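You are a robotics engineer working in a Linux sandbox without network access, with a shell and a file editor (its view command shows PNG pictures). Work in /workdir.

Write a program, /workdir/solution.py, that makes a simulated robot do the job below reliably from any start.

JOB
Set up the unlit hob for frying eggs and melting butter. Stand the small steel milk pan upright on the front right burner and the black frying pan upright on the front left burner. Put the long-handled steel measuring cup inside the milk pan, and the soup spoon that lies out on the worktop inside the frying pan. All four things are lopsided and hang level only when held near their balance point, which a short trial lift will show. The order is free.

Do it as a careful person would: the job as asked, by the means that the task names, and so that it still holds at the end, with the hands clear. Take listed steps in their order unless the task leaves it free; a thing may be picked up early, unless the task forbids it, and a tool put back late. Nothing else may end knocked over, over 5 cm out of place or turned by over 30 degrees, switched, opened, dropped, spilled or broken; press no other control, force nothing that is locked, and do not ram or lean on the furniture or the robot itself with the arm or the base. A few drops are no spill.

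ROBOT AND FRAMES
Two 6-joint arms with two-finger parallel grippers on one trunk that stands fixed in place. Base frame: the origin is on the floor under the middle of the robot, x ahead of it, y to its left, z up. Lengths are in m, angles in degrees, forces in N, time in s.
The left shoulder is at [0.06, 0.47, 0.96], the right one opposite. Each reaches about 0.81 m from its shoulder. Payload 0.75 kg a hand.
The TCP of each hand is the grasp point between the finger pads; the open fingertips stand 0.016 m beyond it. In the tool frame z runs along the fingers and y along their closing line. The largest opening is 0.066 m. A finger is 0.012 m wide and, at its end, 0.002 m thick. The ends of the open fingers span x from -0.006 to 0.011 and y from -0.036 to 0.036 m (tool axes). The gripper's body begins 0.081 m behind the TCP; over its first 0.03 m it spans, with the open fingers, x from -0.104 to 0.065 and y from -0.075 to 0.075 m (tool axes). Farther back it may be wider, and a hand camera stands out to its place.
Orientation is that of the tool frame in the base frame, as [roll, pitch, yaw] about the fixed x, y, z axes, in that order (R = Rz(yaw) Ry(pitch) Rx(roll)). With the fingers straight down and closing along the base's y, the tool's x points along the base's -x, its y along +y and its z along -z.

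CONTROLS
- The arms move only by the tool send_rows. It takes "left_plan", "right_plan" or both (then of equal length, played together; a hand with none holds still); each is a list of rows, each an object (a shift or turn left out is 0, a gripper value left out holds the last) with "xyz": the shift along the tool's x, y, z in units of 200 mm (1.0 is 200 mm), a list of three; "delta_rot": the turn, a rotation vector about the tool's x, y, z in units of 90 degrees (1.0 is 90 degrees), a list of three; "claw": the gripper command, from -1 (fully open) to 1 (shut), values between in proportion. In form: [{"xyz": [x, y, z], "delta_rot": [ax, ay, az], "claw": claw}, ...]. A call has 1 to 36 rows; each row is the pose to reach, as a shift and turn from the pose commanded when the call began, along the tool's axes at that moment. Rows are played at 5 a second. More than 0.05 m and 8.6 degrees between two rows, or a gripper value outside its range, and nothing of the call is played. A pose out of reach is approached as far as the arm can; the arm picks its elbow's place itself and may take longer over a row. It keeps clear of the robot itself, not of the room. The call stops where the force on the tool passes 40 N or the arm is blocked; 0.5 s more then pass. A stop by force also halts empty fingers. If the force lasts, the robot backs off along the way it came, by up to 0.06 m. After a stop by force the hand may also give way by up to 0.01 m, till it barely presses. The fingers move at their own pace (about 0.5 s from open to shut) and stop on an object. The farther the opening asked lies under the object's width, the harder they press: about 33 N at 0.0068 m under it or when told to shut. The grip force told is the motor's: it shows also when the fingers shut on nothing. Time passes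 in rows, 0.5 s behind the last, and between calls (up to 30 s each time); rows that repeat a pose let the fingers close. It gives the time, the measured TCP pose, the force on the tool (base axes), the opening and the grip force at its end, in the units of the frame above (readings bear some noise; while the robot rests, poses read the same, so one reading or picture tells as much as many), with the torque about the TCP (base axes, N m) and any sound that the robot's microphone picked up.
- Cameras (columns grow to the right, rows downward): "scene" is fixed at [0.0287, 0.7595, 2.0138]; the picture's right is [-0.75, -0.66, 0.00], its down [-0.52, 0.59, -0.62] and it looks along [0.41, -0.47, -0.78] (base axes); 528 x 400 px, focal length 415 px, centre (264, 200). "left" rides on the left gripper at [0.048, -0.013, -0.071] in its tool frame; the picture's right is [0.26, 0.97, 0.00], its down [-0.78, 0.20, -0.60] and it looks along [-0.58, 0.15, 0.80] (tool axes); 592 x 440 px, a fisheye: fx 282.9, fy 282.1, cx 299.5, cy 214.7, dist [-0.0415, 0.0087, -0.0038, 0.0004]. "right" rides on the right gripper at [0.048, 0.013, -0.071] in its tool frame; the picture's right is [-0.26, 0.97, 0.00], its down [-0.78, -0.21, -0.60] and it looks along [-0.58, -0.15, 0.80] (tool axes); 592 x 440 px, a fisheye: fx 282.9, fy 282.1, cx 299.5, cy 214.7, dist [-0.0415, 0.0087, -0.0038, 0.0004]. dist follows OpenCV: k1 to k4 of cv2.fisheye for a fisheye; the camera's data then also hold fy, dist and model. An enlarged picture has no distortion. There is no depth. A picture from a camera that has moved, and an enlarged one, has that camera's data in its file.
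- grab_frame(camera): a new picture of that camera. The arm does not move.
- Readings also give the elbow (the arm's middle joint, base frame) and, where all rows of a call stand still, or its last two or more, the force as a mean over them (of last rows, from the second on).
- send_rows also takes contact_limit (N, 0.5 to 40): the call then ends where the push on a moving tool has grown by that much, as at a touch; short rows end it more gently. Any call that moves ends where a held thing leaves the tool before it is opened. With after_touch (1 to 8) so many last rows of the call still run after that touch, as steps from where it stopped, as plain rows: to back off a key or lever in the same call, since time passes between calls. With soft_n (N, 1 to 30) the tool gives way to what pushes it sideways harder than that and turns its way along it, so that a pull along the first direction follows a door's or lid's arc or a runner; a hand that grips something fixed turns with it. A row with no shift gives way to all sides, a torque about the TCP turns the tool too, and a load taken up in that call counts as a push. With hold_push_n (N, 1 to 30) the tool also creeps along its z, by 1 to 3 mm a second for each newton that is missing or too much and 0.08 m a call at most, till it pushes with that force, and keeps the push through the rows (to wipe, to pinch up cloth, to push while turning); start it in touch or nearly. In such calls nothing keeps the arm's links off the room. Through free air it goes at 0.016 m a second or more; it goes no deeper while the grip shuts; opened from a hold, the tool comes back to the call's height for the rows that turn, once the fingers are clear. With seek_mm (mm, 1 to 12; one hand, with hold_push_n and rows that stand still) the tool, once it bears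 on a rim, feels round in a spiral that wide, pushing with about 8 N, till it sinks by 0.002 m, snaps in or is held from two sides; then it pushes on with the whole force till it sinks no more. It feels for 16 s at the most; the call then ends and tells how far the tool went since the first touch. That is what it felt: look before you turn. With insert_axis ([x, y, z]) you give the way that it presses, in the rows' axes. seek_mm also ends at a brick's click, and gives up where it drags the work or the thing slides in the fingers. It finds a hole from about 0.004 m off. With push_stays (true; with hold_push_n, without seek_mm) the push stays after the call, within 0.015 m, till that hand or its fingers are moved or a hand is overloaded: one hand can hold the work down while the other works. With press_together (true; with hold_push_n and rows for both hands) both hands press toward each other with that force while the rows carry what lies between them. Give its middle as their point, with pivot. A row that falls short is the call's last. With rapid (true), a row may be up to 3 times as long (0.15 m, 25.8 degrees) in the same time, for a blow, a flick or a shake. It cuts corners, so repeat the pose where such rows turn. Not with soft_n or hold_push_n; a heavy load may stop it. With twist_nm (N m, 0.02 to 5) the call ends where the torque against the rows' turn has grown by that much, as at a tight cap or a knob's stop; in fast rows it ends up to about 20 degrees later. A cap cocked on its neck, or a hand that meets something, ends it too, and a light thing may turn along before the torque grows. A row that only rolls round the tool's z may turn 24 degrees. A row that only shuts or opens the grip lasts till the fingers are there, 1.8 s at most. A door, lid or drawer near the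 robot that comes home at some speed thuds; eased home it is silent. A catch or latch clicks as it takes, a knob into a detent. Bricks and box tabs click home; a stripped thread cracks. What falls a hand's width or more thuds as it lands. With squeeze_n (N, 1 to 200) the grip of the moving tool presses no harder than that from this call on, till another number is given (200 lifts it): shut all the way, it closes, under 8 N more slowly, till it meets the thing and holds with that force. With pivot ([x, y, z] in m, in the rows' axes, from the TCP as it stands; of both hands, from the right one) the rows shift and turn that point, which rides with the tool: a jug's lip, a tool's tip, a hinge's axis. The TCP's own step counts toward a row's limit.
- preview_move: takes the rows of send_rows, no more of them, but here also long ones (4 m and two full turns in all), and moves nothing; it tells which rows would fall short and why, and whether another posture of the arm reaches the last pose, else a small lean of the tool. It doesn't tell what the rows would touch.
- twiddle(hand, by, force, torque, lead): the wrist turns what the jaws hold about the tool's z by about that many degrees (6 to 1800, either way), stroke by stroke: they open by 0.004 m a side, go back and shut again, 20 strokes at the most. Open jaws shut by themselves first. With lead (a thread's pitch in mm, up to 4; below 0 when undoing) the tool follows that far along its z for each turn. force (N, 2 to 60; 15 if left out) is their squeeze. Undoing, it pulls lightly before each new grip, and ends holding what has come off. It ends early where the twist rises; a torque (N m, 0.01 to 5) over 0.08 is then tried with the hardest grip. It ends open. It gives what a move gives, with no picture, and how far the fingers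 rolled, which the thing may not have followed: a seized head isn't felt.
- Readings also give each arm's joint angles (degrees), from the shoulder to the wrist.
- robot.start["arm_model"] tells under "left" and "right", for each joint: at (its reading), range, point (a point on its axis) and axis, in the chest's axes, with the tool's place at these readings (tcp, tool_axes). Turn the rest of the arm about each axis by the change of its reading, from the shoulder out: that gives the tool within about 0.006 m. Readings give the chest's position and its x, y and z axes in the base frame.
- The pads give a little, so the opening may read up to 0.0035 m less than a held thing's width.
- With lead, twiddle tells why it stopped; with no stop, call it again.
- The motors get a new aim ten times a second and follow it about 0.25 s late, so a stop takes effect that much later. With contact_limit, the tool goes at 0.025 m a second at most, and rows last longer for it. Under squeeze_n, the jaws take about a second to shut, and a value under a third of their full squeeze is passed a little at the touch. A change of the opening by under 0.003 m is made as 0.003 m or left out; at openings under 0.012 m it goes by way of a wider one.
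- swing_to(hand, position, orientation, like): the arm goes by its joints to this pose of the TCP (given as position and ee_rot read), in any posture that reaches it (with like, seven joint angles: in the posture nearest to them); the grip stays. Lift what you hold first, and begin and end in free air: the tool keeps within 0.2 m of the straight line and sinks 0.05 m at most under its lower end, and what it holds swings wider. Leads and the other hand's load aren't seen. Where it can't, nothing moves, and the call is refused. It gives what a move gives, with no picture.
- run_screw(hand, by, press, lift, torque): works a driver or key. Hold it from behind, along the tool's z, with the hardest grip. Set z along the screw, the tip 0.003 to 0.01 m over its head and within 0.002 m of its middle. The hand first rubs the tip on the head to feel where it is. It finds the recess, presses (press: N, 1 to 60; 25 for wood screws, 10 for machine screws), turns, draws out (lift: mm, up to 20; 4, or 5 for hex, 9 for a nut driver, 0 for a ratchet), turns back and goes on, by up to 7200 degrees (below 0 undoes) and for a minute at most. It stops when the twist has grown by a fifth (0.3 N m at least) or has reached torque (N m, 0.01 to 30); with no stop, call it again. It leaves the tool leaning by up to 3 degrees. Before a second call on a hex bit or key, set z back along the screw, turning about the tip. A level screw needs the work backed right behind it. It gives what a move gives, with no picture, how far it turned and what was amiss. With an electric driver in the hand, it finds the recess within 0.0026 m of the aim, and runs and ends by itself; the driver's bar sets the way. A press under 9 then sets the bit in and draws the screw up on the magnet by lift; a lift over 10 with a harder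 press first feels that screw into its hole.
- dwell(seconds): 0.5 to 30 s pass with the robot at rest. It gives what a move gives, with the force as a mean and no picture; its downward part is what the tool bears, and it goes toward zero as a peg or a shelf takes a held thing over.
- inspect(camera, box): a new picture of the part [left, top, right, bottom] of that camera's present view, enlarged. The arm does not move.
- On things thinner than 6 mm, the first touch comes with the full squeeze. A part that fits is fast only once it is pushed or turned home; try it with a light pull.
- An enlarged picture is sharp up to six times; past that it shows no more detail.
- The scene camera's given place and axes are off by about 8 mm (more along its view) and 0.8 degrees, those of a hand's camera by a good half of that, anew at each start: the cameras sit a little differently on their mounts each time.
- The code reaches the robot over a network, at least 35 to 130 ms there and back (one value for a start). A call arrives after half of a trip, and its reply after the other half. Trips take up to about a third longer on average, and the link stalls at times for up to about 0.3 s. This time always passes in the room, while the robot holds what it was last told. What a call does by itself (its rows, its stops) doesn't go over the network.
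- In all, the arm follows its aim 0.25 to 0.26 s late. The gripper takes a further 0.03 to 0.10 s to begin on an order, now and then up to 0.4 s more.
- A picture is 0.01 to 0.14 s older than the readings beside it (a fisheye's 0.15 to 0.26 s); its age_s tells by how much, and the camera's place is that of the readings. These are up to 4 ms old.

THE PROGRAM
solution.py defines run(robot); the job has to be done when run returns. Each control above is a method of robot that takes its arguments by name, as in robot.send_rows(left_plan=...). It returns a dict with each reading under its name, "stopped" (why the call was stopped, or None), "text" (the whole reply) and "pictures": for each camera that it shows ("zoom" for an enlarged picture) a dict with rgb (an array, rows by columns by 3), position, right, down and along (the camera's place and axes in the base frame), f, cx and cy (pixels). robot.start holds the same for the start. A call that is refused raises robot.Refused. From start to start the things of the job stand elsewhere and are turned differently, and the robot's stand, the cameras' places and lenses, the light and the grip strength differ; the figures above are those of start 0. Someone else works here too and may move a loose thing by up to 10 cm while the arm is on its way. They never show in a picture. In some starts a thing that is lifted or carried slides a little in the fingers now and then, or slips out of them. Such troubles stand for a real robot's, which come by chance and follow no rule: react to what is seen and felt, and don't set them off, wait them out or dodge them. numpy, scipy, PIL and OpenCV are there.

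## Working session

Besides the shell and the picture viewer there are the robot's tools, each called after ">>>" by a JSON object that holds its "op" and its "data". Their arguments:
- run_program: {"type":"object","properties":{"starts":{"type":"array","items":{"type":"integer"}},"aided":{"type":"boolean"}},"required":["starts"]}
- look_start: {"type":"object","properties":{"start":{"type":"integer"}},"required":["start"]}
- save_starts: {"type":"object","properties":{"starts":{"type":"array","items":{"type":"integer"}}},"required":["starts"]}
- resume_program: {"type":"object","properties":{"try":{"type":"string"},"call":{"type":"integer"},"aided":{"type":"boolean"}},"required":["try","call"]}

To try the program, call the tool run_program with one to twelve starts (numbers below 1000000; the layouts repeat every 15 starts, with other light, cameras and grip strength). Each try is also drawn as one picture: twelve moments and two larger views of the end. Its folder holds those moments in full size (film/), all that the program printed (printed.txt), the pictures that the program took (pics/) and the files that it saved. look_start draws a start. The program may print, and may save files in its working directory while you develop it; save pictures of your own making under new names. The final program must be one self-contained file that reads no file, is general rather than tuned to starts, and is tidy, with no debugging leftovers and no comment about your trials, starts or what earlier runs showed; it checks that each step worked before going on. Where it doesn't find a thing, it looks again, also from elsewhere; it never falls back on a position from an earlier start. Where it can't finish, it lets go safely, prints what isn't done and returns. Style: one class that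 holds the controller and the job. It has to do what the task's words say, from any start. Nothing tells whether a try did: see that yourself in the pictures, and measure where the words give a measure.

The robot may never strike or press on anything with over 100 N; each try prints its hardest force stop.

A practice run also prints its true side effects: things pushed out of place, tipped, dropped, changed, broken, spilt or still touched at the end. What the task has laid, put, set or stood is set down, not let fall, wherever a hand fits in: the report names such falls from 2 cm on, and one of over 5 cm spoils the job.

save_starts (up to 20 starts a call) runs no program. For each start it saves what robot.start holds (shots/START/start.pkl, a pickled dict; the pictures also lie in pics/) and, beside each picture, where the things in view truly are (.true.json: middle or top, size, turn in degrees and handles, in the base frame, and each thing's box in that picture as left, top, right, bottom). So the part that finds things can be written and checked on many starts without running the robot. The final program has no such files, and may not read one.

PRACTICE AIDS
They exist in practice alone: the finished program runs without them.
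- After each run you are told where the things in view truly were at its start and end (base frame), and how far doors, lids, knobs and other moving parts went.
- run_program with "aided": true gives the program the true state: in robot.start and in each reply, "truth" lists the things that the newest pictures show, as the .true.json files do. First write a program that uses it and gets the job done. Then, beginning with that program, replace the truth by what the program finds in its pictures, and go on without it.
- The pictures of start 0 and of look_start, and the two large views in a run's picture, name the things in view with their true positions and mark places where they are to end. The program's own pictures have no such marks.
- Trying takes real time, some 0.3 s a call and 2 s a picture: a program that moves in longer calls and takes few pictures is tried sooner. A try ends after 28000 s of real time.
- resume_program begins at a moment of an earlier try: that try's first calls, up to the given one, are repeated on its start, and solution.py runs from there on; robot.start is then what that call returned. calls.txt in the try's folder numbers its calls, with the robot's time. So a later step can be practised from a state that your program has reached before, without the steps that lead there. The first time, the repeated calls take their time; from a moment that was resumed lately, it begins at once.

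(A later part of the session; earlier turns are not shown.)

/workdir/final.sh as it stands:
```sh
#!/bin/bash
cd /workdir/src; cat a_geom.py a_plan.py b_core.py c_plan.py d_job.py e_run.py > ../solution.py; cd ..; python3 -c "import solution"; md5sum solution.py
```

>>> {"op": "run_program", "data": {"starts": [101,97,106], "aided": true}}

```text
start 101: the program ran to its end; ended at 319 s after 339 calls; force stops 0; side effects: none; picture: runs/048_start101/film.png
truly, at the start (base frame, m): milk pan middle [0.416, -0.51, 0.959], turned 174.0 degrees; front right burner top [0.585, -0.26, 0.957], turned -90.0 degrees; frying pan middle [0.55, 0.547, 0.948], turned 90.0 degrees; front left burner top [0.585, 0.19, 0.957], turned -90.0 degrees; measuring cup middle [0.368, -0.732, 0.936], turned 156.0 degrees; soup spoon middle [0.341, 0.562, 0.919], turned -77.0 degrees; front right burner knob middle [0.448, -0.167, 0.93], turned to 0.0 degrees (shut 0.0, open 180.0); front left burner knob middle [0.448, 0.097, 0.93], turned to 0.0 degrees (shut 0.0, open 180.0); back left burner knob middle [0.448, 0.031, 0.93], turned to 0.0 degrees (shut 0.0, open 180.0); back right burner knob middle [0.448, -0.101, 0.93], turned to 0.0 degrees (shut 0.0, open 180.0); middle burner knob middle [0.448, -0.035, 0.93], turned to 0.0 degrees (shut 0.0, open 180.0); oven function knob middle [0.316, 0.035, 0.812], turned to 0.0 degrees (shut 0.0, open 180.0); oven temperature knob middle [0.316, -0.155, 0.812], turned to 0.0 degrees (shut 0.0, open 290.0); front right burner cap middle [0.585, -0.26, 0.938], turned -90.0 degrees; front left burner cap middle [0.585, 0.19, 0.938], turned -90.0 degrees; right pan support middle [0.69, -0.258, 0.938], turned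 -90.0 degrees
truly, at the end (base frame, m): milk pan middle [0.508, -0.26, 1.006], turned -178.0 degrees; front right burner top [0.585, -0.26, 0.957], turned -90.0 degrees; frying pan middle [0.586, 0.263, 0.995], turned 90.0 degrees; front left burner top [0.585, 0.19, 0.957], turned -90.0 degrees; measuring cup middle [0.559, -0.289, 1.0], turned -133.0 degrees; soup spoon middle [0.579, 0.185, 0.971], turned -30.0 degrees
truly, parts that move: front right burner knob turns from 0 (shut) to 180 (open) degrees: 0 at the start, 0 to 0 on the way, 0 at the end; front left burner knob turns from 0 (shut) to 180 (open) degrees: 0 at the start, 0 to 0 on the way, 0 at the end; back left burner knob turns from 0 (shut) to 180 (open) degrees: 0 at the start, 0 to 0 on the way, 0 at the end; back right burner knob turns from 0 (shut) to 180 (open) degrees: 0 at the start, 0 to 0 on the way, 0 at the end; middle burner knob turns from 0 (shut) to 180 (open) degrees: 0 at the start, 0 to 0 on the way, 0 at the end; oven function knob turns from 0 (shut) to 180 (open) degrees: 0 at the start, 0 to 0 on the way, 0 at the end; oven temperature knob turns from 0 (shut) to 290 (open) degrees: 0 at the start, 0 to 0 on the way, 0 at the end; built-in fridge door turns from 0 (shut) to 90 (open) degrees: 0 at the start, 0 to 0 on the way, 0 at the end
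STOP 95.9 stopped in row 1 (left hand): the held thing left the tool; the comman
fail carry soup spoon t 96
fail firmly_held milk pan t 202
fail carry milk pan t 202

start 97: the program ran to its end; ended at 239 s after 271 calls; force stops 0; side effects: none; picture: runs/048_start97/film.png
truly, at the start (base frame, m): milk pan middle [0.398, -0.477, 0.959], turned 178.0 degrees; front right burner top [0.585, -0.26, 0.957], turned -90.0 degrees; frying pan middle [0.55, 0.547, 0.948], turned 90.0 degrees; front left burner top [0.585, 0.19, 0.957], turned -90.0 degrees; measuring cup middle [0.471, -0.762, 0.936], turned -47.0 degrees; soup spoon middle [0.348, 0.62, 0.919], turned 85.0 degrees; front left burner knob middle [0.448, 0.097, 0.93], turned to 0.0 degrees (shut 0.0, open 180.0); back left burner knob middle [0.448, 0.031, 0.93], turned to 0.0 degrees (shut 0.0, open 180.0); back right burner knob middle [0.448, -0.101, 0.93], turned to 0.0 degrees (shut 0.0, open 180.0); front right burner knob middle [0.448, -0.167, 0.93], turned to 0.0 degrees (shut 0.0, open 180.0); middle burner knob middle [0.448, -0.035, 0.93], turned to 0.0 degrees (shut 0.0, open 180.0); oven temperature knob middle [0.316, -0.155, 0.812], turned to 0.0 degrees (shut 0.0, open 290.0); oven function knob middle [0.316, 0.035, 0.812], turned to -0.0 degrees (shut 0.0, open 180.0); front left burner cap middle [0.585, 0.19, 0.938], turned -90.0 degrees; front right burner cap middle [0.585, -0.26, 0.938], turned -90.0 degrees
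truly, at the end (base frame, m): milk pan middle [0.511, -0.257, 1.006], turned 179.0 degrees; front right burner top [0.585, -0.26, 0.957], turned -90.0 degrees; frying pan middle [0.584, 0.266, 0.995], turned 89.0 degrees; front left burner top [0.585, 0.19, 0.957], turned -90.0 degrees; measuring cup middle [0.609, -0.256, 0.999], turned 13.0 degrees; soup spoon middle [0.583, 0.19, 0.971], turned -30.0 degrees
truly, parts that move: front left burner knob turns from 0 (shut) to 180 (open) degrees: 0 at the start, 0 to 0 on the way, 0 at the end; back left burner knob turns from 0 (shut) to 180 (open) degrees: 0 at the start, 0 to 0 on the way, 0 at the end; back right burner knob turns from 0 (shut) to 180 (open) degrees: 0 at the start, 0 to 0 on the way, 0 at the end; front right burner knob turns from 0 (shut) to 180 (open) degrees: 0 at the start, 0 to 0 on the way, 0 at the end; middle burner knob turns from 0 (shut) to 180 (open) degrees: 0 at the start, 0 to 0 on the way, 0 at the end; oven temperature knob turns from 0 (shut) to 290 (open) degrees: 0 at the start, 0 to 0 on the way, 0 at the end; oven function knob turns from 0 (shut) to 180 (open) degrees: -0 at the start, -0 to -0 on the way, -0 at the end; built-in fridge door turns from 0 (shut) to 90 (open) degrees: 0 at the start, 0 to 0 on the way, 0 at the end

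start 106: the program ran to its end; ended at 303 s after 318 calls; force stops 0; side effects: none; picture: runs/048_start106/film.png
truly, at the start (base frame, m): milk pan middle [0.474, -0.535, 0.959], turned 152.0 degrees; front right burner top [0.587, -0.31, 0.957], turned -90.0 degrees; frying pan middle [0.55, 0.497, 0.948], turned 90.0 degrees; front left burner top [0.585, 0.14, 0.957], turned -90.0 degrees; measuring cup middle [0.399, -0.783, 0.936], turned 104.0 degrees; soup spoon middle [0.42, 0.6, 0.919], turned 0.0 degrees; front right burner knob middle [0.448, -0.217, 0.93], turned to 0.0 degrees (shut 0.0, open 180.0); back right burner knob middle [0.448, -0.151, 0.93], turned to 0.0 degrees (shut 0.0, open 180.0); front left burner knob middle [0.448, 0.047, 0.93], turned to 0.0 degrees (shut 0.0, open 180.0); back left burner knob middle [0.448, -0.019, 0.93], turned to 0.0 degrees (shut 0.0, open 180.0); oven temperature knob middle [0.316, -0.205, 0.812], turned to -0.0 degrees (shut 0.0, open 290.0); oven function knob middle [0.316, -0.015, 0.812], turned to -0.0 degrees (shut 0.0, open 180.0); front right burner cap middle [0.585, -0.31, 0.938], turned -90.0 degrees; front left burner cap middle [0.585, 0.14, 0.938], turned -90.0 degrees
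truly, at the end (base frame, m): milk pan middle [0.51, -0.306, 1.006], turned 179.0 degrees; front right burner top [0.587, -0.31, 0.957], turned -90.0 degrees; frying pan middle [0.584, 0.218, 0.995], turned 91.0 degrees; front left burner top [0.585, 0.14, 0.957], turned -90.0 degrees; measuring cup middle [0.559, -0.337, 1.0], turned -135.0 degrees; soup spoon middle [0.585, 0.138, 0.971], turned -29.0 degrees
truly, parts that move: front right burner knob turns from 0 (shut) to 180 (open) degrees: 0 at the start, 0 to 0 on the way, 0 at the end; back right burner knob turns from 0 (shut) to 180 (open) degrees: 0 at the start, 0 to 0 on the way, 0 at the end; front left burner knob turns from 0 (shut) to 180 (open) degrees: 0 at the start, 0 to 0 on the way, 0 at the end; back left burner knob turns from 0 (shut) to 180 (open) degrees: 0 at the start, 0 to 0 on the way, 0 at the end; oven temperature knob turns from 0 (shut) to 290 (open) degrees: -0 at the start, -0 to -0 on the way, -0 at the end; oven function knob turns from 0 (shut) to 180 (open) degrees: -0 at the start, -0 to -0 on the way, -0 at the end; middle burner knob turns from 0 (shut) to 180 (open) degrees: 0 at the start, 0 to 0 on the way, 0 at the end; built-in fridge door turns from 0 (shut) to 90 (open) degrees: 0 at the start, 0 to 0 on the way, 0 at the end
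fail track measuring cup t 211
fail reach measuring cup t 211
```

```bash
cd /workdir && for s in 101 97 106; do echo "== $s"; grep -E "spoon" runs/048_start$s/say.txt | cut -c1-250; done; grep -n -B8 -A12 "left the tool" runs/048_start101/say.txt | cut -c1-220; grep -E "milk" runs/048_start101/say.txt | cut -c1-230
```

```text
== 101
  < search soup spoon ok [[0.53, 0.49, 0.27, 0.21, 0.25, 0.2], [0.47, 0.44, 0.4, 0.39, 0.41, 0.35]] #25 err [-1.5, 1.1, 0.0] yaw 0.7 tilt 0.0/0 truth [0.341, 0.562, 0.919, -77.0, 0.91, 0.928]  cpu 5.1
  before opening soup spoon [0.341, 0.562, 0.919] -77.0 tilt 0 #79 t 70 at [0.5203, 0.2838, 0.9795] lag [0.4 -2.8 6.2 | -0.4 -1.0 -0.4] F [3.1, 2.0, 7.2] open 0.0035
 > try_to_place soup spoon
PLAN soup spoon r 0.050 az    0 tilt 35 yaw  104> 150 cost 0.73
 > reach soup spoon
  < track soup spoon ok [0.44] #89 err [-4.0, 2.2, -0.2] yaw -0.4 tilt 0.0/0 truth [0.341, 0.562, 0.919, -77.0, 0.91, 0.928]  cpu 0.1
  < track soup spoon ok [0.45] #93 err [-4.8, 5.8, 0.4] yaw -0.4 tilt 0.0/0 truth [0.341, 0.562, 0.919, -77.0, 0.91, 0.928]  cpu 0.1
  < reach soup spoon ok [] #94 err [-4.8, 5.8, 0.4] yaw -0.4 tilt 0.0/0 truth [0.341, 0.562, 0.919, -77.0, 0.91, 0.928]  cpu 0.3
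 > lift soup spoon
  < firmly_held soup spoon ok [] #97 err [-2.8, 5.7, -0.4] yaw -2.3 tilt 1.0/7 truth [0.338, 0.559, 0.944, -76.0, 0.931, 0.957] slide 0 droop [0.0, 0.0, 0.0] cpu 0.0
  < lift soup spoon ok [] #97 err [-2.8, 5.7, -0.4] yaw -2.3 tilt 1.0/7 truth [0.338, 0.559, 0.944, -76.0, 0.931, 0.957] slide 0 droop [0.0, 0.0, 0.0] cpu 0.0
 > carry soup spoon
  < firmly_held soup spoon ok [] #98 err [-2.5, 4.9, -0.8] yaw -2.5 tilt 0.7/8 truth [0.356, 0.531, 0.963, -72.0, 0.949, 0.976] slide 0 droop [0.0, 0.0, 0.0] cpu 0.0
  < firmly_held soup spoon ok [] #99 err [-2.2, 4.2, -0.5] yaw -2.3 tilt 0.4/8 truth [0.375, 0.502, 0.967, -68.0, 0.954, 0.98] slide 0 droop [0.0, 0.0, 0.0] cpu 0.0
  < firmly_held soup spoon ok [] #100 err [-1.8, 3.4, -0.3] yaw -2.2 tilt 0.6/7 truth [0.393, 0.471, 0.972, -64.0, 0.959, 0.985] slide 0 droop [0.0, 0.0, 0.0] cpu 0.0
  < firmly_held soup spoon ok [] #101 err [-1.9, 3.8, -0.4] yaw -2.3 tilt 0.2/8 truth [0.414, 0.44, 0.982, -60.0, 0.969, 0.995] slide 0 droop [0.0, 0.0, 0.0] cpu 0.0
  < firmly_held soup spoon ok [] #102 err [-1.5, 2.0, 8.7] yaw 2.8 tilt 1.5/41 truth [0.434, 0.411, 0.987, -61.0, 0.92, 1.054] slide 0 droop [0.0, 0.0, 0.0] cpu 0.0
  < carry soup spoon FAIL [] #103 err [6.7, -43.8, 78.6] yaw 17.1 tilt 1.5/17 truth [0.428, 0.457, 0.919, -75.0, 0.903, 0.936] slide 0 droop [0.0, 0.0, 0.0] cpu 0.1
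 > give_up_load soup spoon
  < give_up_load soup spoon ok [] #103 err [6.7, -43.8, 78.6] yaw 17.1 tilt 1.5/17 truth [0.428, 0.457, 0.919, -75.0, 0.903, 0.936] slide 0 droop [0.0, 0.0, 0.0] cpu 0.0
  before opening soup spoon [0.428, 0.457, 0.919] -75.0 tilt 17 #104 t 96 at [0.441, 0.4061, 1.0117] lag [0.0 0.0 0.0 | 0.0 0.0 0.0] F [2.4, -0.5, 1.3] open 0.0000
  < try_to_place soup spoon FAIL [] #106 err [6.7, -43.8, 78.6] yaw 17.1 tilt 1.5/17 truth [0.428, 0.457, 0.919, -75.0, 0.903, 0.936]  cpu 0.6
 > look_for soup spoon
  < search soup spoon ok [[0.44, 0.51, 0.32, 0.33, 0.28, 0.21], [0.33, 0.3, 0.28, 0.22, 0.27, 0.23], [0.27, 0.24, 0.3, 0.25, 0.27, 0.21], [0.48, 0.44, 0.49, 0.46, 0.47, 0.42, 0.48]] #112 err [-4.0, -2.5, 0.3] yaw -0.1 tilt 17.2/17 truth [0.428, 0.457
  < look_for soup spoon ok [] #112 err [-4.0, -2.5, 0.3] yaw -0.1 tilt 17.2/17 truth [0.428, 0.457, 0.919, -75.0, 0.903, 0.936]  cpu 9.4
 > try_to_place soup spoon
PLAN soup spoon r 0.050 az    0 tilt 35 yaw  105> 150 cost 0.85
 > reach soup spoon
  < track soup spoon ok [0.6] #118 err [0.2, 0.7, -0.7] yaw -0.7 tilt 17.2/17 truth [0.428, 0.457, 0.919, -75.0, 0.903, 0.936]  cpu 0.1
  < track soup spoon ok [0.38] #123 err [-5.2, -2.0, -0.6] yaw 3.0 tilt 17.2/17 truth [0.428, 0.457, 0.919, -75.0, 0.903, 0.936]  cpu 0.1
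  < reach soup spoon ok [] #126 err [-5.2, -2.0, -0.6] yaw 3.0 tilt 17.2/17 truth [0.428, 0.457, 0.919, -75.0, 0.903, 0.936]  cpu 0.3
 > lift soup spoon
  < firmly_held soup spoon ok [] #129 err [1.9, 0.2, -0.7] yaw -0.5 tilt 17.2/18 truth [0.418, 0.454, 0.945, -72.0, 0.929, 0.962] slide 0 droop [0.0, 0.0, 0.0] cpu 0.0
  < lift soup spoon ok [] #129 err [1.9, 0.2, -0.7] yaw -0.5 tilt 17.2/18 truth [0.418, 0.454, 0.945, -72.0, 0.929, 0.962] slide 0 droop [0.0, 0.0, 0.0] cpu 0.0
 > carry soup spoon
  < firmly_held soup spoon ok [] #130 err [1.7, -0.3, -1.1] yaw -0.3 tilt 1.8/3 truth [0.418, 0.454, 0.968, -72.0, 0.957, 0.979] slide 0 droop [0.0, 0.0, 0.0] cpu 0.0
  < firmly_held soup spoon ok [] #131 err [2.2, -0.2, -1.1] yaw -0.0 tilt 0.6/1 truth [0.434, 0.425, 0.979, -68.0, 0.969, 0.989] slide 0 droop [0.0, 0.0, 0.0] cpu 0.0
  < firmly_held soup spoon ok [] #132 err [2.1, -0.7, -1.2] yaw 0.1 tilt 1.5/1 truth [0.449, 0.411, 1.012, -65.0, 1.001, 1.023] slide 0 droop [0.0, 0.0, 0.0] cpu 0.0
  < firmly_held soup spoon ok [] #133 err [2.7, 0.1, -1.3] yaw 0.3 tilt 0.3/1 truth [0.456, 0.396, 1.026, -63.0, 1.016, 1.037] slide 0 droop [0.0, 0.0, 0.0] cpu 0.0
  < firmly_held soup spoon ok [] #134 err [3.2, 0.1, -2.2] yaw -0.7 tilt 1.2/2 truth [0.472, 0.366, 1.04, -57.0, 1.029, 1.05] slide 0 droop [0.0, 0.0, 0.0] cpu 0.0
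  < firmly_held soup spoon ok [] #135 err [3.2, 0.6, -1.8] yaw -0.1 tilt 0.9/1 truth [0.5, 0.319, 1.045, -50.0, 1.035, 1.056] slide 0 droop [0.0, 0.0, 0.0] cpu 0.0
  < firmly_held soup spoon ok [] #136 err [3.5, 1.8, -3.1] yaw -0.2 tilt 0.6/1 truth [0.518, 0.286, 1.048, -45.0, 1.037, 1.059] slide 0 droop [0.0, 0.0, 0.0] cpu 0.0
  < firmly_held soup spoon ok [] #137 err [5.0, 1.9, -3.3] yaw -0.3 tilt 0.3/1 truth [0.538, 0.254, 1.048, -40.0, 1.038, 1.057] slide 0 droop [0.0, 0.0, 0.0] cpu 0.0
  < firmly_held soup spoon ok [] #138 err [5.1, 2.7, -3.8] yaw -0.0 tilt 0.2/1 truth [0.559, 0.22, 1.048, -35.0, 1.038, 1.058] slide 0 droop [0.0, 0.0, 0.0] cpu 0.0
  < firmly_held soup spoon ok [] #139 err [5.0, 3.5, -4.0] yaw -0.3 tilt 0.3/1 truth [0.58, 0.187, 1.049, -30.0, 1.039, 1.059] slide 0 droop [0.0, 0.0, 0.0] cpu 0.0
  < carry soup spoon ok [] #139 err [5.0, 3.5, -4.0] yaw -0.3 tilt 0.3/1 truth [0.58, 0.187, 1.049, -30.0, 1.039, 1.059] slide 0 droop [0.0, 0.0, 0.0] cpu 0.1
 > set_down soup spoon
  < set_down soup spoon ok [] #147 err [5.0, 3.8, -3.3] yaw -0.3 tilt 0.7/1 truth [0.58, 0.185, 0.971, -30.0, 0.961, 0.982] slide 0 droop [0.0, 0.0, 0.0] cpu 0.0
  before opening soup spoon [0.58, 0.185, 0.971] -30.0 tilt 1 #148 t 150 at [0.5967, 0.1854, 0.9825] lag [-0.4 1.3 -8.4 | 0.1 0.5 0.1] F [4.0, -2.9, 8.3] open 0.0042
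  < track soup spoon ok [0.72] #152 err [2.6, 3.3, -3.0] yaw -1.1 tilt 2.8/0 truth [0.579, 0.185, 0.971, -30.0, 0.961, 0.98]  cpu 0.1
  < try_to_place soup spoon ok [] #152 err [2.6, 3.3, -3.0] yaw -1.1 tilt 2.8/0 truth [0.579, 0.185, 0.971, -30.0, 0.961, 0.98]  cpu 0.8
  < track soup spoon ok [0.65] #337 err [4.6, 3.1, -5.0] yaw -4.8 tilt 4.4/0 truth [0.579, 0.185, 0.971, -30.0, 0.961, 0.98]  cpu 0.0
== 97
  < search soup spoon ok [[0.71, 0.67, 0.3, 0.17, 0.31, 0.27], [0.45, 0.4, 0.41, 0.33, 0.37, 0.34]] #25 err [-0.3, 0.3, -0.0] yaw 0.3 tilt 0.0/0 truth [0.348, 0.62, 0.919, 85.0, 0.91, 0.928]  cpu 5.2
  before opening soup spoon [0.348, 0.62, 0.919] 85.0 tilt 0 #76 t 68 at [0.5228, 0.2707, 0.9799] lag [1.0 -1.3 9.3 | -0.7 -1.1 0.4] F [6.0, -0.1, 5.0] open 0.0032
 > try_to_place soup spoon
PLAN soup spoon r 0.050 az    0 tilt 35 yaw  -95> 149 cost 0.97
 > reach soup spoon
  < track soup spoon ok [0.68] #85 err [-0.2, -1.1, 0.0] yaw 0.0 tilt 0.0/0 truth [0.348, 0.62, 0.919, 85.0, 0.91, 0.928]  cpu 0.1
  < track soup spoon ok [0.56] #90 err [0.0, -0.9, -0.7] yaw 0.2 tilt 0.0/0 truth [0.348, 0.62, 0.919, 85.0, 0.91, 0.928]  cpu 0.1
  < reach soup spoon ok [] #91 err [0.0, -0.9, -0.7] yaw 0.2 tilt 0.0/0 truth [0.348, 0.62, 0.919, 85.0, 0.91, 0.928]  cpu 0.3
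 > lift soup spoon
  < firmly_held soup spoon ok [] #94 err [0.2, -0.5, -1.7] yaw -0.1 tilt 0.9/2 truth [0.348, 0.619, 0.945, 85.0, 0.934, 0.956] slide 0 droop [0.0, 0.0, 0.0] cpu 0.0
  < lift soup spoon ok [] #94 err [0.2, -0.5, -1.7] yaw -0.1 tilt 0.9/2 truth [0.348, 0.619, 0.945, 85.0, 0.934, 0.956] slide 0 droop [0.0, 0.0, 0.0] cpu 0.0
 > carry soup spoon
  < firmly_held soup spoon ok [] #95 err [-0.7, -0.5, -1.9] yaw -0.0 tilt 0.7/1 truth [0.359, 0.587, 0.959, 78.0, 0.949, 0.969] slide 0 droop [0.0, 0.0, 0.0] cpu 0.0
  < firmly_held soup spoon ok [] #96 err [-0.6, -0.8, -2.2] yaw -0.4 tilt 0.6/2 truth [0.367, 0.556, 0.963, 70.0, 0.952, 0.973] slide 0 droop [0.0, 0.0, 0.0] cpu 0.0
  < firmly_held soup spoon ok [] #97 err [-0.7, -1.2, -2.2] yaw 0.0 tilt 0.3/1 truth [0.376, 0.526, 0.967, 63.0, 0.956, 0.977] slide 0 droop [0.0, 0.0, 0.0] cpu 0.0
  < firmly_held soup spoon ok [] #98 err [-0.5, -0.6, -2.1] yaw 0.1 tilt 0.2/1 truth [0.387, 0.497, 0.974, 55.0, 0.964, 0.984] slide 0 droop [0.0, 0.0, 0.0] cpu 0.0
  < firmly_held soup spoon ok [] #99 err [-0.4, -0.7, -2.3] yaw -0.7 tilt 0.8/1 truth [0.399, 0.468, 0.984, 48.0, 0.973, 0.994] slide 0 droop [0.0, 0.0, 0.0] cpu 0.0
  < firmly_held soup spoon ok [] #100 err [-0.9, -0.9, -1.9] yaw -0.6 tilt 0.4/1 truth [0.412, 0.441, 0.991, 41.0, 0.981, 1.002] slide 0 droop [0.0, 0.0, 0.0] cpu 0.0
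  < firmly_held soup spoon ok [] #101 err [0.4, -0.9, -2.7] yaw -0.3 tilt 0.2/1 truth [0.424, 0.413, 0.998, 33.0, 0.987, 1.008] slide 0 droop [0.0, 0.0, 0.0] cpu 0.0
  < firmly_held soup spoon ok [] #102 err [-0.1, -0.1, -1.9] yaw -0.0 tilt 0.3/1 truth [0.439, 0.386, 1.003, 25.0, 0.994, 1.013] slide 0 droop [0.0, 0.0, 0.0] cpu 0.0
  < firmly_held soup spoon ok [] #103 err [0.1, -0.7, -2.8] yaw -0.6 tilt 0.6/1 truth [0.456, 0.36, 1.029, 18.0, 1.018, 1.039] slide 0 droop [0.0, 0.0, 0.0] cpu 0.0
  < firmly_held soup spoon ok [] #104 err [-0.8, -0.5, -2.4] yaw -0.7 tilt 0.4/2 truth [0.473, 0.334, 1.044, 11.0, 1.034, 1.054] slide 0 droop [0.0, 0.0, 0.0] cpu 0.0
  < firmly_held soup spoon ok [] #105 err [0.3, -0.4, -2.3] yaw -0.2 tilt 0.6/1 truth [0.489, 0.309, 1.044, 3.0, 1.034, 1.054] slide 0 droop [0.0, 0.0, 0.0] cpu 0.0
  < firmly_held soup spoon ok [] #106 err [0.1, -0.0, -2.0] yaw -0.4 tilt 0.4/2 truth [0.507, 0.284, 1.042, -4.0, 1.032, 1.053] slide 0 droop [0.0, 0.0, 0.0] cpu 0.0
  < firmly_held soup spoon ok [] #107 err [0.5, -0.2, -2.7] yaw -0.4 tilt 0.4/1 truth [0.526, 0.256, 1.04, -12.0, 1.03, 1.05] slide 0 droop [0.0, 0.0, 0.0] cpu 0.0
  < firmly_held soup spoon ok [] #108 err [-0.5, -0.0, -2.4] yaw -0.5 tilt 0.2/1 truth [0.549, 0.231, 1.04, -19.0, 1.03, 1.05] slide 0 droop [0.0, 0.0, 0.0] cpu 0.0
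  < firmly_held soup spoon ok [] #109 err [-0.1, 0.4, -2.3] yaw -0.4 tilt 0.2/1 truth [0.57, 0.202, 1.039, -27.0, 1.029, 1.05] slide 0 droop [0.0, 0.0, 0.0] cpu 0.0
  < firmly_held soup spoon ok [] #110 err [0.5, 0.4, -2.6] yaw -0.4 tilt 0.3/1 truth [0.581, 0.19, 1.038, -30.0, 1.028, 1.048] slide 0 droop [0.0, 0.0, 0.0] cpu 0.0
  < carry soup spoon ok [] #110 err [0.5, 0.4, -2.6] yaw -0.4 tilt 0.3/1 truth [0.581, 0.19, 1.038, -30.0, 1.028, 1.048] slide 0 droop [0.0, 0.0, 0.0] cpu 0.2
 > set_down soup spoon
  < set_down soup spoon ok [] #117 err [0.0, 0.5, -2.7] yaw -0.3 tilt 0.5/1 truth [0.583, 0.19, 0.971, -30.0, 0.961, 0.981] slide 0 droop [0.0, 0.0, 0.0] cpu 0.0
  before opening soup spoon [0.583, 0.19, 0.971] -30.0 tilt 1 #118 t 109 at [0.5933, 0.1748, 0.9817] lag [0.6 -1.4 3.7 | -0.5 -0.3 -0.2] F [3.1, -1.0, 6.8] open 0.0047
  < track soup spoon ok [0.71] #122 err [-4.0, 2.3, -1.5] yaw -0.2 tilt 3.0/0 truth [0.583, 0.19, 0.971, -30.0, 0.961, 0.98]  cpu 0.1
  < try_to_place soup spoon ok [] #122 err [-4.0, 2.3, -1.5] yaw -0.2 tilt 3.0/0 truth [0.583, 0.19, 0.971, -30.0, 0.961, 0.98]  cpu 0.9
  < track soup spoon ok [0.74] #269 err [0.4, -1.0, -6.4] yaw 0.7 tilt 5.9/0 truth [0.583, 0.19, 0.971, -30.0, 0.961, 0.98]  cpu 0.0
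== 106
  < search soup spoon ok [[0.69, 0.66, 0.3, 0.26, 0.21, 0.16], [0.38, 0.34, 0.44, 0.42, 0.39, 0.35]] #25 err [1.1, 0.5, -0.0] yaw 0.0 tilt 0.0/0 truth [0.42, 0.6, 0.919, 0.0, 0.91, 0.928]  cpu 5.2
  before opening soup spoon [0.42, 0.6, 0.919] 0.0 tilt 0 #84 t 80 at [0.5058, 0.2286, 0.9788] lag [-0.7 -2.7 2.6 | 0.0 -0.4 -0.8] F [1.5, 0.5, 4.4] open 0.0034
 > try_to_place soup spoon
PLAN soup spoon r 0.050 az    0 tilt 35 yaw  180> 150 cost 1.09
 > reach soup spoon
  < track soup spoon ok [0.56] #93 err [0.1, 0.5, -0.3] yaw -0.0 tilt 0.0/0 truth [0.42, 0.6, 0.919, 0.0, 0.91, 0.928]  cpu 0.1
  < track soup spoon ok [0.54] #101 err [0.9, 0.8, -1.1] yaw -0.3 tilt 0.0/0 truth [0.42, 0.6, 0.919, 0.0, 0.91, 0.928]  cpu 0.1
  < reach soup spoon ok [] #104 err [0.9, 0.8, -1.1] yaw -0.3 tilt 0.0/0 truth [0.42, 0.6, 0.919, 0.0, 0.91, 0.928]  cpu 0.4
 > lift soup spoon
  < firmly_held soup spoon ok [] #107 err [0.4, 1.5, -0.8] yaw -0.3 tilt 0.6/3 truth [0.422, 0.602, 0.944, 0.0, 0.933, 0.956] slide 0 droop [0.0, 0.0, 0.0] cpu 0.0
  < lift soup spoon ok [] #107 err [0.4, 1.5, -0.8] yaw -0.3 tilt 0.6/3 truth [0.422, 0.602, 0.944, 0.0, 0.933, 0.956] slide 0 droop [0.0, 0.0, 0.0] cpu 0.0
 > carry soup spoon
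  < firmly_held soup spoon ok [] #108 err [1.2, 1.3, -1.7] yaw -0.5 tilt 0.1/3 truth [0.429, 0.568, 0.958, -2.0, 0.947, 0.969] slide 0 droop [0.0, 0.0, 0.0] cpu 0.0
  < firmly_held soup spoon ok [] #109 err [1.0, 1.2, -1.3] yaw -0.4 tilt 0.4/3 truth [0.441, 0.535, 0.964, -4.0, 0.954, 0.975] slide 0 droop [0.0, 0.0, 0.0] cpu 0.0
  < firmly_held soup spoon ok [] #110 err [0.7, 1.4, -2.3] yaw 0.1 tilt 0.6/3 truth [0.453, 0.5, 0.976, -7.0, 0.964, 0.987] slide 0 droop [0.0, 0.0, 0.0] cpu 0.0
  < firmly_held soup spoon ok [] #111 err [0.6, 0.8, -2.3] yaw 0.2 tilt 0.5/3 truth [0.461, 0.483, 1.029, -8.0, 1.018, 1.04] slide 0 droop [0.0, 0.0, 0.0] cpu 0.0
  < firmly_held soup spoon ok [] #112 err [0.6, 0.6, -2.9] yaw 0.0 tilt 1.5/4 truth [0.472, 0.451, 1.063, -10.0, 1.05, 1.075] slide 0 droop [0.0, 0.0, 0.0] cpu 0.0
  < firmly_held soup spoon ok [] #113 err [1.2, 1.2, -2.1] yaw -0.1 tilt 0.1/3 truth [0.483, 0.415, 1.063, -12.0, 1.053, 1.074] slide 0 droop [0.0, 0.0, 0.0] cpu 0.0
  < firmly_held soup spoon ok [] #114 err [1.0, 1.4, -2.7] yaw -0.3 tilt 0.1/3 truth [0.496, 0.381, 1.062, -14.0, 1.051, 1.072] slide 0 droop [0.0, 0.0, 0.0] cpu 0.0
  < firmly_held soup spoon ok [] #115 err [0.7, 1.0, -2.6] yaw -0.6 tilt 0.2/3 truth [0.516, 0.33, 1.059, -17.0, 1.049, 1.07] slide 0 droop [0.0, 0.0, 0.0] cpu 0.0
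  < firmly_held soup spoon ok [] #116 err [1.1, 1.1, -2.7] yaw 0.2 tilt 0.4/3 truth [0.526, 0.297, 1.052, -20.0, 1.041, 1.063] slide 0 droop [0.0, 0.0, 0.0] cpu 0.0
  < firmly_held soup spoon ok [] #117 err [0.4, 1.5, -2.6] yaw 0.1 tilt 0.2/3 truth [0.539, 0.262, 1.048, -22.0, 1.038, 1.059] slide 0 droop [0.0, 0.0, 0.0] cpu 0.0
  < firmly_held soup spoon ok [] #118 err [0.5, 1.5, -2.1] yaw 0.0 tilt 0.0/3 truth [0.552, 0.228, 1.04, -24.0, 1.03, 1.051] slide 0 droop [0.0, 0.0, 0.0] cpu 0.0
  < firmly_held soup spoon ok [] #119 err [0.6, 0.7, -2.9] yaw -0.3 tilt 0.2/3 truth [0.565, 0.193, 1.04, -26.0, 1.029, 1.051] slide 0 droop [0.0, 0.0, 0.0] cpu 0.0
  < firmly_held soup spoon ok [] #120 err [0.5, 0.8, -2.8] yaw -0.2 tilt 0.1/3 truth [0.579, 0.158, 1.039, -28.0, 1.029, 1.05] slide 0 droop [0.0, 0.0, 0.0] cpu 0.0
  < firmly_held soup spoon ok [] #121 err [0.5, 0.3, -2.7] yaw -0.4 tilt 0.0/3 truth [0.585, 0.142, 1.035, -29.0, 1.025, 1.046] slide 0 droop [0.0, 0.0, 0.0] cpu 0.0
  < carry soup spoon ok [] #121 err [0.5, 0.3, -2.7] yaw -0.4 tilt 0.0/3 truth [0.585, 0.142, 1.035, -29.0, 1.025, 1.046] slide 0 droop [0.0, 0.0, 0.0] cpu 0.2
 > set_down soup spoon
  < set_down soup spoon ok [] #128 err [0.7, 1.0, -3.1] yaw -0.4 tilt 0.1/3 truth [0.585, 0.138, 0.972, -29.0, 0.961, 0.982] slide 0 droop [0.0, 0.0, 0.0] cpu 0.0
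  before opening soup spoon [0.585, 0.138, 0.972] -29.0 tilt 3 #129 t 125 at [0.582, 0.127, 0.9819] lag [-0.4 0.2 25.9 | -1.6 -2.0 0.0] F [18.9, -13.3, 3.4] open 0.0048
  < track soup spoon ok [0.68] #133 err [0.6, -0.5, -1.4] yaw -0.2 tilt 2.1/3 truth [0.585, 0.138, 0.971, -29.0, 0.96, 0.981]  cpu 0.1
  < try_to_place soup spoon ok [] #133 err [0.6, -0.5, -1.4] yaw -0.2 tilt 2.1/3 truth [0.585, 0.138, 0.971, -29.0, 0.96, 0.981]  cpu 0.9
  < track soup spoon ok [0.67] #316 err [4.4, -5.7, -10.9] yaw 1.1 tilt 5.6/3 truth [0.585, 0.138, 0.971, -29.0, 0.96, 0.981]  cpu 0.0
87-      play 3 #99 t 91 at [0.3775, 0.4983, 0.9805] lag [2.6 -1.7 12.2 | 0.5 -2.0 0.5] F [9.3, 5.4, -2.3] open 0.0048 
88-  < firmly_held soup spoon ok [] #99 err [-2.2, 4.2, -0.5] yaw -2.3 tilt 0.4/8 truth [0.375, 0.502, 0.967, -68.0, 0.954, 0.98] slide 0 droop [0.0, 0.0, 0.0] cpu 0.0
89-      play 3 #100 t 92 at [0.3966, 0.4668, 0.9857] lag [4.5 -0.5 14.7 | 0.4 -2.7 0.3] F [0.0, 1.2, -8.7] open 0.0048 
90-  < firmly_held soup spoon ok [] #100 err [-1.8, 3.4, -0.3] yaw -2.2 tilt 0.6/7 truth [0.393, 0.471, 0.972, -64.0, 0.959, 0.985] slide 0 droop [0.0, 0.0, 0.0] cpu 0.0
91-      play 3 #101 t 94 at [0.418, 0.4364, 0.9956] lag [4.2 -0.7 14.6 | 0.3 -2.7 0.4] F [-2.7, 1.7, -7.9] open 0.0048 
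92-  < firmly_held soup spoon ok [] #101 err [-1.9, 3.8, -0.4] yaw -2.3 tilt 0.2/8 truth [0.414, 0.44, 0.982, -60.0, 0.969, 0.995] slide 0 droop [0.0, 0.0, 0.0] cpu 0.0
93-      play 3 #102 t 95 at [0.4387, 0.4059, 1.0098] lag [4.6 -0.9 7.7 | 0.0 -1.2 0.3] F [-12.7, 1.3, -4.3] open 0.0061 
94-  < firmly_held soup spoon ok [] #102 err [-1.5, 2.0, 8.7] yaw 2.8 tilt 1.5/41 truth [0.434, 0.411, 0.987, -61.0, 0.92, 1.054] slide 0 droop [0.0, 0.0, 0.0] cpu 0.0
95:      play 3 #103 t 96 at [0.441, 0.4061, 1.0117] lag [0.0 0.0 0.0 | 0.0 0.0 0.0] F [2.4, -0.5, 1.3] open 0.0000 stopped in row 1 (left hand): the held thing left the tool; the commanded pose is now the measured one
96-  < carry soup spoon FAIL [] #103 err [6.7, -43.8, 78.6] yaw 17.1 tilt 1.5/17 truth [0.428, 0.457, 0.919, -75.0, 0.903, 0.936] slide 0 droop [0.0, 0.0, 0.0] cpu 0.1
97- > give_up_load soup spoon
98-  < give_up_load soup spoon ok [] #103 err [6.7, -43.8, 78.6] yaw 17.1 tilt 1.5/17 truth [0.428, 0.457, 0.919, -75.0, 0.903, 0.936] slide 0 droop [0.0, 0.0, 0.0] cpu 0.0
99-  before opening frying pan [0.586, 0.263, 0.995] 90.0 tilt 0 #104 t 96 at [0.441, 0.4061, 1.0117] lag [0.0 0.0 0.0 | 0.0 0.0 0.0] F [2.4, -0.5, 1.3] open 0.0000
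100-  before opening soup spoon [0.428, 0.457, 0.919] -75.0 tilt 17 #104 t 96 at [0.441, 0.4061, 1.0117] lag [0.0 0.0 0.0 | 0.0 0.0 0.0] F [2.4, -0.5, 1.3] open 0.0000
101-      grip 0.038 #105 t 97 at [0.441, 0.4062, 1.0116] lag [0.0 -0.1 0.1 | 0.0 0.0 0.0] F [0.7, -0.8, 1.4] open 0.0381
102-      play 7 #106 t 99 at [0.4194, 0.4373, 1.0663] lag [0.7 0.1 10.4 | 0.7 -1.2 -0.0] F [0.0, -0.8, -10.1] open 0.0381 
103-  < try_to_place soup spoon FAIL [] #106 err [6.7, -43.8, 78.6] yaw 17.1 tilt 1.5/17 truth [0.428, 0.457, 0.919, -75.0, 0.903, 0.936]  cpu 0.6
104- > look_for soup spoon
105-      grip 0.066 #107 t 100 at [0.4192, 0.4378, 1.0682] lag [0.8 -0.4 8.5 | 0.5 -1.3 0.0] F [-1.0, -0.2, -9.8] open 0.0659
106-      play 9 #108 t 103 at [0.3427, 0.4863, 1.1158] lag [-0.6 -0.1 6.1 | 0.2 -0.6 0.1] F [2.3, 0.3, -6.4] open 0.0659 
107-    fix 6 [1.1 4.2 -1.1 | -0.4 -0.8 0.7] mount [0.4 -1.4 -3.6 | 0.2 0.3 0.3]
  < search milk pan ok [[0.62, 0.22, 0.2], [0.45, 0.4, 0.36]] #166 err [0.3, -0.5, -0.0] yaw 0.1 tilt 0.0/0 truth [0.416, -0.51, 0.959, 174.0, 0.91, 1.008]  cpu 5.2
 > try_to_place milk pan
PLAN milk pan r 0.067 az   45 tilt 15 yaw  174> 180 cost 0.92
 > reach milk pan
  < track milk pan ok [0.68] #170 err [0.9, 1.1, -1.4] yaw 0.1 tilt 0.0/0 truth [0.416, -0.51, 0.959, 174.0, 0.91, 1.008]  cpu 0.1
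  < track milk pan ok [0.58] #175 err [1.7, 1.1, -1.3] yaw 0.3 tilt 0.0/0 truth [0.416, -0.51, 0.959, 174.0, 0.91, 1.008]  cpu 0.1
  < reach milk pan ok [] #181 err [1.7, 1.1, -1.3] yaw 0.3 tilt 0.0/0 truth [0.416, -0.51, 0.959, 174.0, 0.91, 1.008]  cpu 0.4
 > lift milk pan
  < firmly_held milk pan ok [0.48, 0.63, 0.48, 0.39, 0.18] #186 err [0.9, -0.5, 1.5] yaw 0.7 tilt 1.3/2 truth [0.414, -0.512, 0.984, 175.0, 0.93, 1.039] slide -1 droop [0.0, 0.0, -1.0] cpu 0.6
  < lift milk pan ok [] #186 err [0.9, -0.5, 1.5] yaw 0.7 tilt 1.3/2 truth [0.414, -0.512, 0.984, 175.0, 0.93, 1.039] slide -1 droop [0.0, 0.0, -1.0] cpu 0.6
 > carry milk pan
  < firmly_held milk pan FAIL [0.12, 0.13, 0.07, 0.07, 0.09, 0.11, 0.18, 0.19, 0.46, 0.25, 0.18, 0.15, 0.1, 0.11, 0.24, 0.35, 0.05, 0.18, 0.16, 0.16] #189 err [-4.3, 1.5, 40.2] yaw 1.8 tilt 1.0/9 truth [0.428, -0.482, 0.964, 174.0
  < carry milk pan FAIL [] #189 err [-4.3, 1.5, 40.2] yaw 1.8 tilt 1.0/9 truth [0.428, -0.482, 0.964, 174.0, 0.899, 1.03] slide -1 droop [0.0, 0.0, -1.0] cpu 2.2
 > give_up_load milk pan
  < give_up_load milk pan ok [] #193 err [-2.3, -2.3, 27.4] yaw 2.4 tilt 1.4/0 truth [0.424, -0.477, 0.96, 173.0, 0.91, 1.011] slide -1 droop [0.0, 0.0, -1.0] cpu 0.0
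  before opening milk pan [0.424, -0.477, 0.96] 173.0 tilt 0 #194 t 208 at [0.4485, -0.5275, 0.9819] lag [2.7 0.4 5.1 | -0.3 -0.2 0.9] F [-12.8, 1.9, -5.6] open 0.0058
  < try_to_place milk pan FAIL [] #196 err [-2.3, -2.3, 28.4] yaw 2.4 tilt 1.4/0 truth [0.424, -0.477, 0.959, 173.0, 0.91, 1.008]  cpu 3.5
 > look_for milk pan
  < search milk pan ok [[0.62, 0.27, 0.23], [0.24, 0.21, 0.19]] #202 err [-1.8, 1.3, -0.0] yaw 0.1 tilt 0.0/0 truth [0.424, -0.477, 0.959, 173.0, 0.91, 1.008]  cpu 1.9
  < look_for milk pan ok [] #202 err [-1.8, 1.3, -0.0] yaw 0.1 tilt 0.0/0 truth [0.424, -0.477, 0.959, 173.0, 0.91, 1.008]  cpu 2.9
 > try_to_place milk pan
PLAN milk pan r 0.067 az   60 tilt 15 yaw  173> 180 cost 1.26
 > reach milk pan
  < track milk pan ok [0.63] #207 err [1.1, 0.7, -1.0] yaw 0.2 tilt 0.0/0 truth [0.424, -0.477, 0.959, 173.0, 0.91, 1.008]  cpu 0.1
  < track milk pan ok [0.6] #211 err [1.3, 0.9, -0.8] yaw 0.4 tilt 0.0/0 truth [0.424, -0.477, 0.959, 173.0, 0.91, 1.008]  cpu 0.1
  < reach milk pan ok [] #216 err [1.3, 0.9, -0.8] yaw 0.4 tilt 0.0/0 truth [0.424, -0.477, 0.959, 173.0, 0.91, 1.008]  cpu 0.4
 > lift milk pan
  < firmly_held milk pan ok [0.63, 0.58, 0.2, 0.63, 0.16] #221 err [1.4, 3.4, -4.6] yaw -1.8 tilt 0.8/2 truth [0.419, -0.484, 0.985, 177.0, 0.929, 1.04] slide 1 droop [-1.0, -1.0, -2.0] cpu 0.5
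  < lift milk pan ok [] #221 err [1.4, 3.4, -4.6] yaw -1.8 tilt 0.8/2 truth [0.419, -0.484, 0.985, 177.0, 0.929, 1.04] slide 1 droop [-1.0, -1.0, -2.0] cpu 0.5
 > carry milk pan
  < firmly_held milk pan ok [0.53, 0.5, 0.18, 0.59] #224 err [-0.3, 2.9, -2.8] yaw -0.2 tilt 1.1/2 truth [0.425, -0.47, 1.036, 177.0, 0.982, 1.09] slide 1 droop [-1.0, -0.0, -3.0] cpu 0.4
  < firmly_held milk pan ok [0.55, 0.25, 0.5, 0.33, 0.37, 0.34, 0.3, 0.45, 0.19, -0.04, 0.01, -0.03, 0.16] #227 err [1.0, 2.5, -2.5] yaw -1.2 tilt 1.3/1 truth [0.431, -0.454, 1.04, 176.0, 0.988, 1.091] slide -0 droop [-1.0, -1.0, 
  < firmly_held milk pan ok [0.61] #230 err [0.1, 3.6, -2.4] yaw -1.2 tilt 1.5/1 truth [0.448, -0.405, 1.042, 178.0, 0.991, 1.094] slide 0 droop [-1.0, -1.0, -2.0] cpu 0.1
  < firmly_held milk pan ok [0.65] #233 err [0.2, 4.0, -2.9] yaw -2.0 tilt 0.3/2 truth [0.461, -0.373, 1.038, 179.0, 0.984, 1.093] slide 0 droop [-1.0, -1.0, -1.0] cpu 0.1
  < firmly_held milk pan ok [0.66] #236 err [0.4, 2.9, -2.3] yaw -1.4 tilt 0.1/2 truth [0.475, -0.342, 1.038, -180.0, 0.983, 1.093] slide 0 droop [-1.0, -1.0, -2.0] cpu 0.1
  < firmly_held milk pan ok [0.67] #239 err [0.3, 2.7, -2.7] yaw -1.9 tilt 0.6/3 truth [0.488, -0.31, 1.039, -179.0, 0.982, 1.095] slide 1 droop [-1.0, -1.0, -2.0] cpu 0.1
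  < firmly_held milk pan ok [0.64] #242 err [0.8, 2.6, -1.6] yaw -2.0 tilt 0.3/2 truth [0.508, -0.261, 1.036, -178.0, 0.981, 1.091] slide 0 droop [-1.0, -1.0, -2.0] cpu 0.1
  < firmly_held milk pan ok [0.66] #245 err [0.5, 2.3, -1.7] yaw -1.8 tilt 0.2/2 truth [0.51, -0.26, 1.033, -178.0, 0.979, 1.086] slide 0 droop [-1.0, -1.0, -2.0] cpu 0.1
  < carry milk pan ok [] #245 err [0.5, 2.3, -1.7] yaw -1.8 tilt 0.2/2 truth [0.51, -0.26, 1.033, -178.0, 0.979, 1.086] slide 0 droop [-1.0, -1.0, -2.0] cpu 2.4
 > set_down milk pan
  < set_down milk pan ok [] #251 err [2.2, 3.4, -1.6] yaw -2.1 tilt 0.2/0 truth [0.508, -0.26, 1.006, -178.0, 0.957, 1.055] slide 0 droop [-1.0, -1.0, -2.0] cpu 0.0
  before opening milk pan [0.508, -0.26, 1.006] -178.0 tilt 0 #252 t 255 at [0.556, -0.314, 0.999] lag [-1.2 1.1 6.5 | 0.1 -1.0 0.4] F [18.4, 5.6, 14.7] open 0.0026
  < search milk pan ok [[], [0.56, 0.22, 0.2]] #256 err [2.2, 0.3, 0.0] yaw 0.6 tilt 0.0/0 truth [0.508, -0.26, 1.006, -178.0, 0.957, 1.055]  cpu 0.4
  < try_to_place milk pan ok [] #256 err [2.2, 0.3, 0.0] yaw 0.6 tilt 0.0/0 truth [0.508, -0.26, 1.006, -178.0, 0.957, 1.055]  cpu 4.3
  < stands_still milk pan ok [0.5] #318 err [2.2, 0.3, 0.0] yaw 0.6 tilt 0.0/0 truth [0.508, -0.26, 1.006, -178.0, 0.957, 1.055] slide 3 droop [-0.0, 7.0, -2.0] cpu 0.0
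  before opening milk pan [0.508, -0.26, 1.006] -178.0 tilt 0 #328 t 307 at [0.5248, -0.3247, 1.0357] lag [1.0 1.1 0.2 | 0.2 -0.3 -0.3] F [1.5, -0.9, 7.7] open 0.0166
  < search milk pan ok [[], [0.63, 0.3, 0.26]] #338 err [0.2, 0.1, 0.0] yaw 0.0 tilt 0.0/0 truth [0.508, -0.26, 1.006, -178.0, 0.957, 1.055]  cpu 0.3
```

View /workdir/runs/048_start101/film.png

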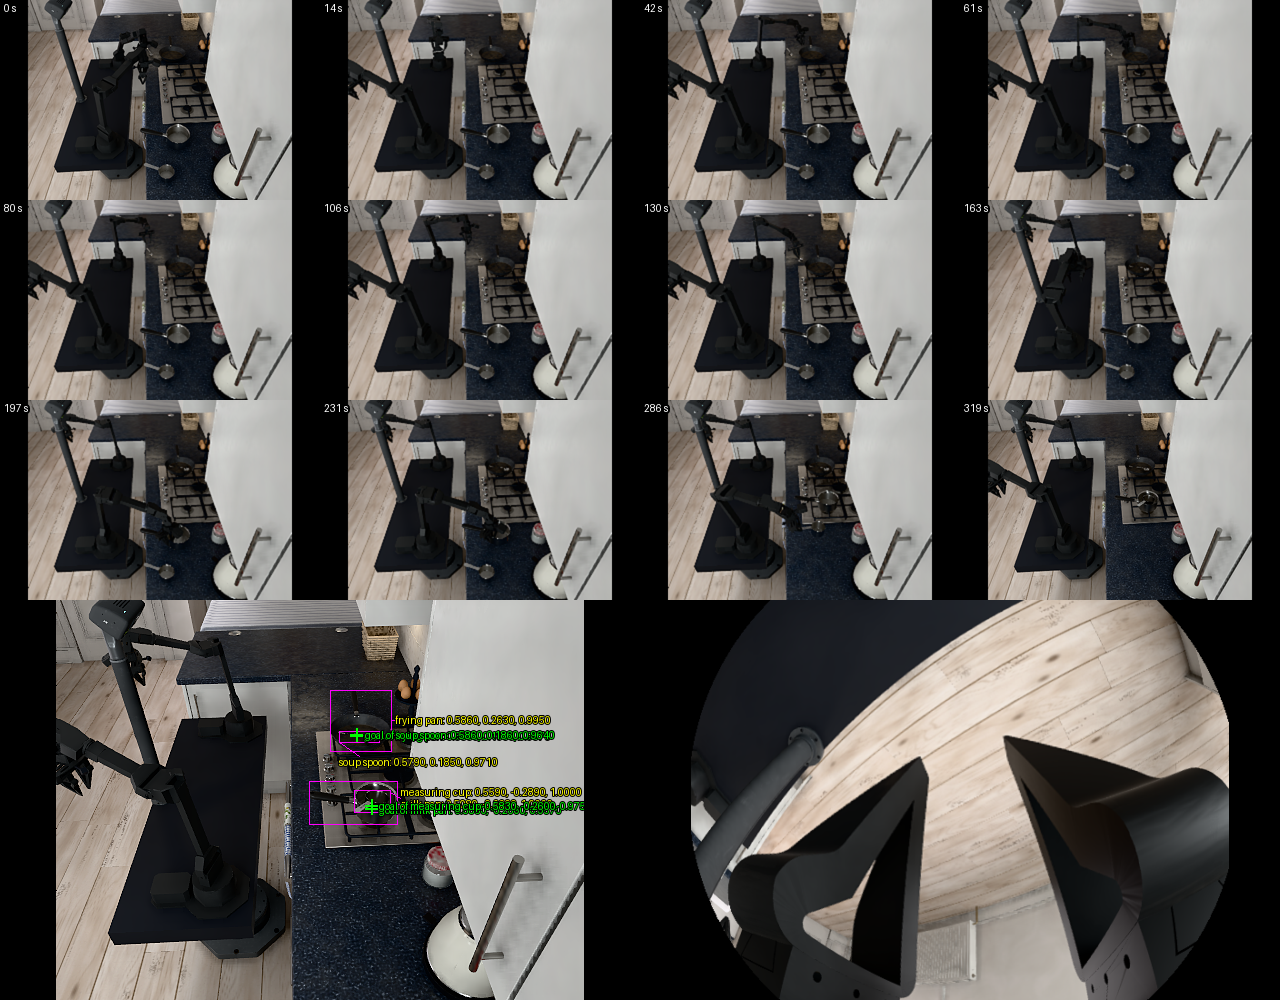

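```bash
cd /workdir && ./final.sh && cp solution.py old/solution_049.py && rm -rf old/src_049 && cp -r src old/src_049 && diff old/solution_047.py solution.py; python3 -m pyflakes solution.py; awk 'length>100' solution.py | wc -l; grep -nE "open\(|pickle|truth|print\(" solution.py; ls runs | grep -E "start(109|11[0-9]|120)$"
```

```text
9c5a9b03df8e231b9841b31eb222b3da  solution.py
68c68
< # The play of a fit along and about three axes: a thing that stands, leans, or hangs in the fingers.
---
> # The play of a fit along and about three axes: a thing that stands, rolls, leans or hangs.
70a71
> ROLLING = (0.002, 0.002, 0.001, 0.2, 1e-6, 0.03)
462a464,466
>         if not handicap and not shape["floor"]:    # a round bowl may lie rolled to one side
>             pose = fit_outline(views, outline, pose, ROLLING, (6, 3, 2), raised(pose, 0.01))
>             fits.append((match_score(views, outline, pose) - 0.04, pose))
0
1568:            print("The hob wasn't found.")
1588:            print("A call was refused:", refusal)
1595:                print("Not done: the", name, "isn't seen in its place.")
python3.13: No module named pyflakes
```

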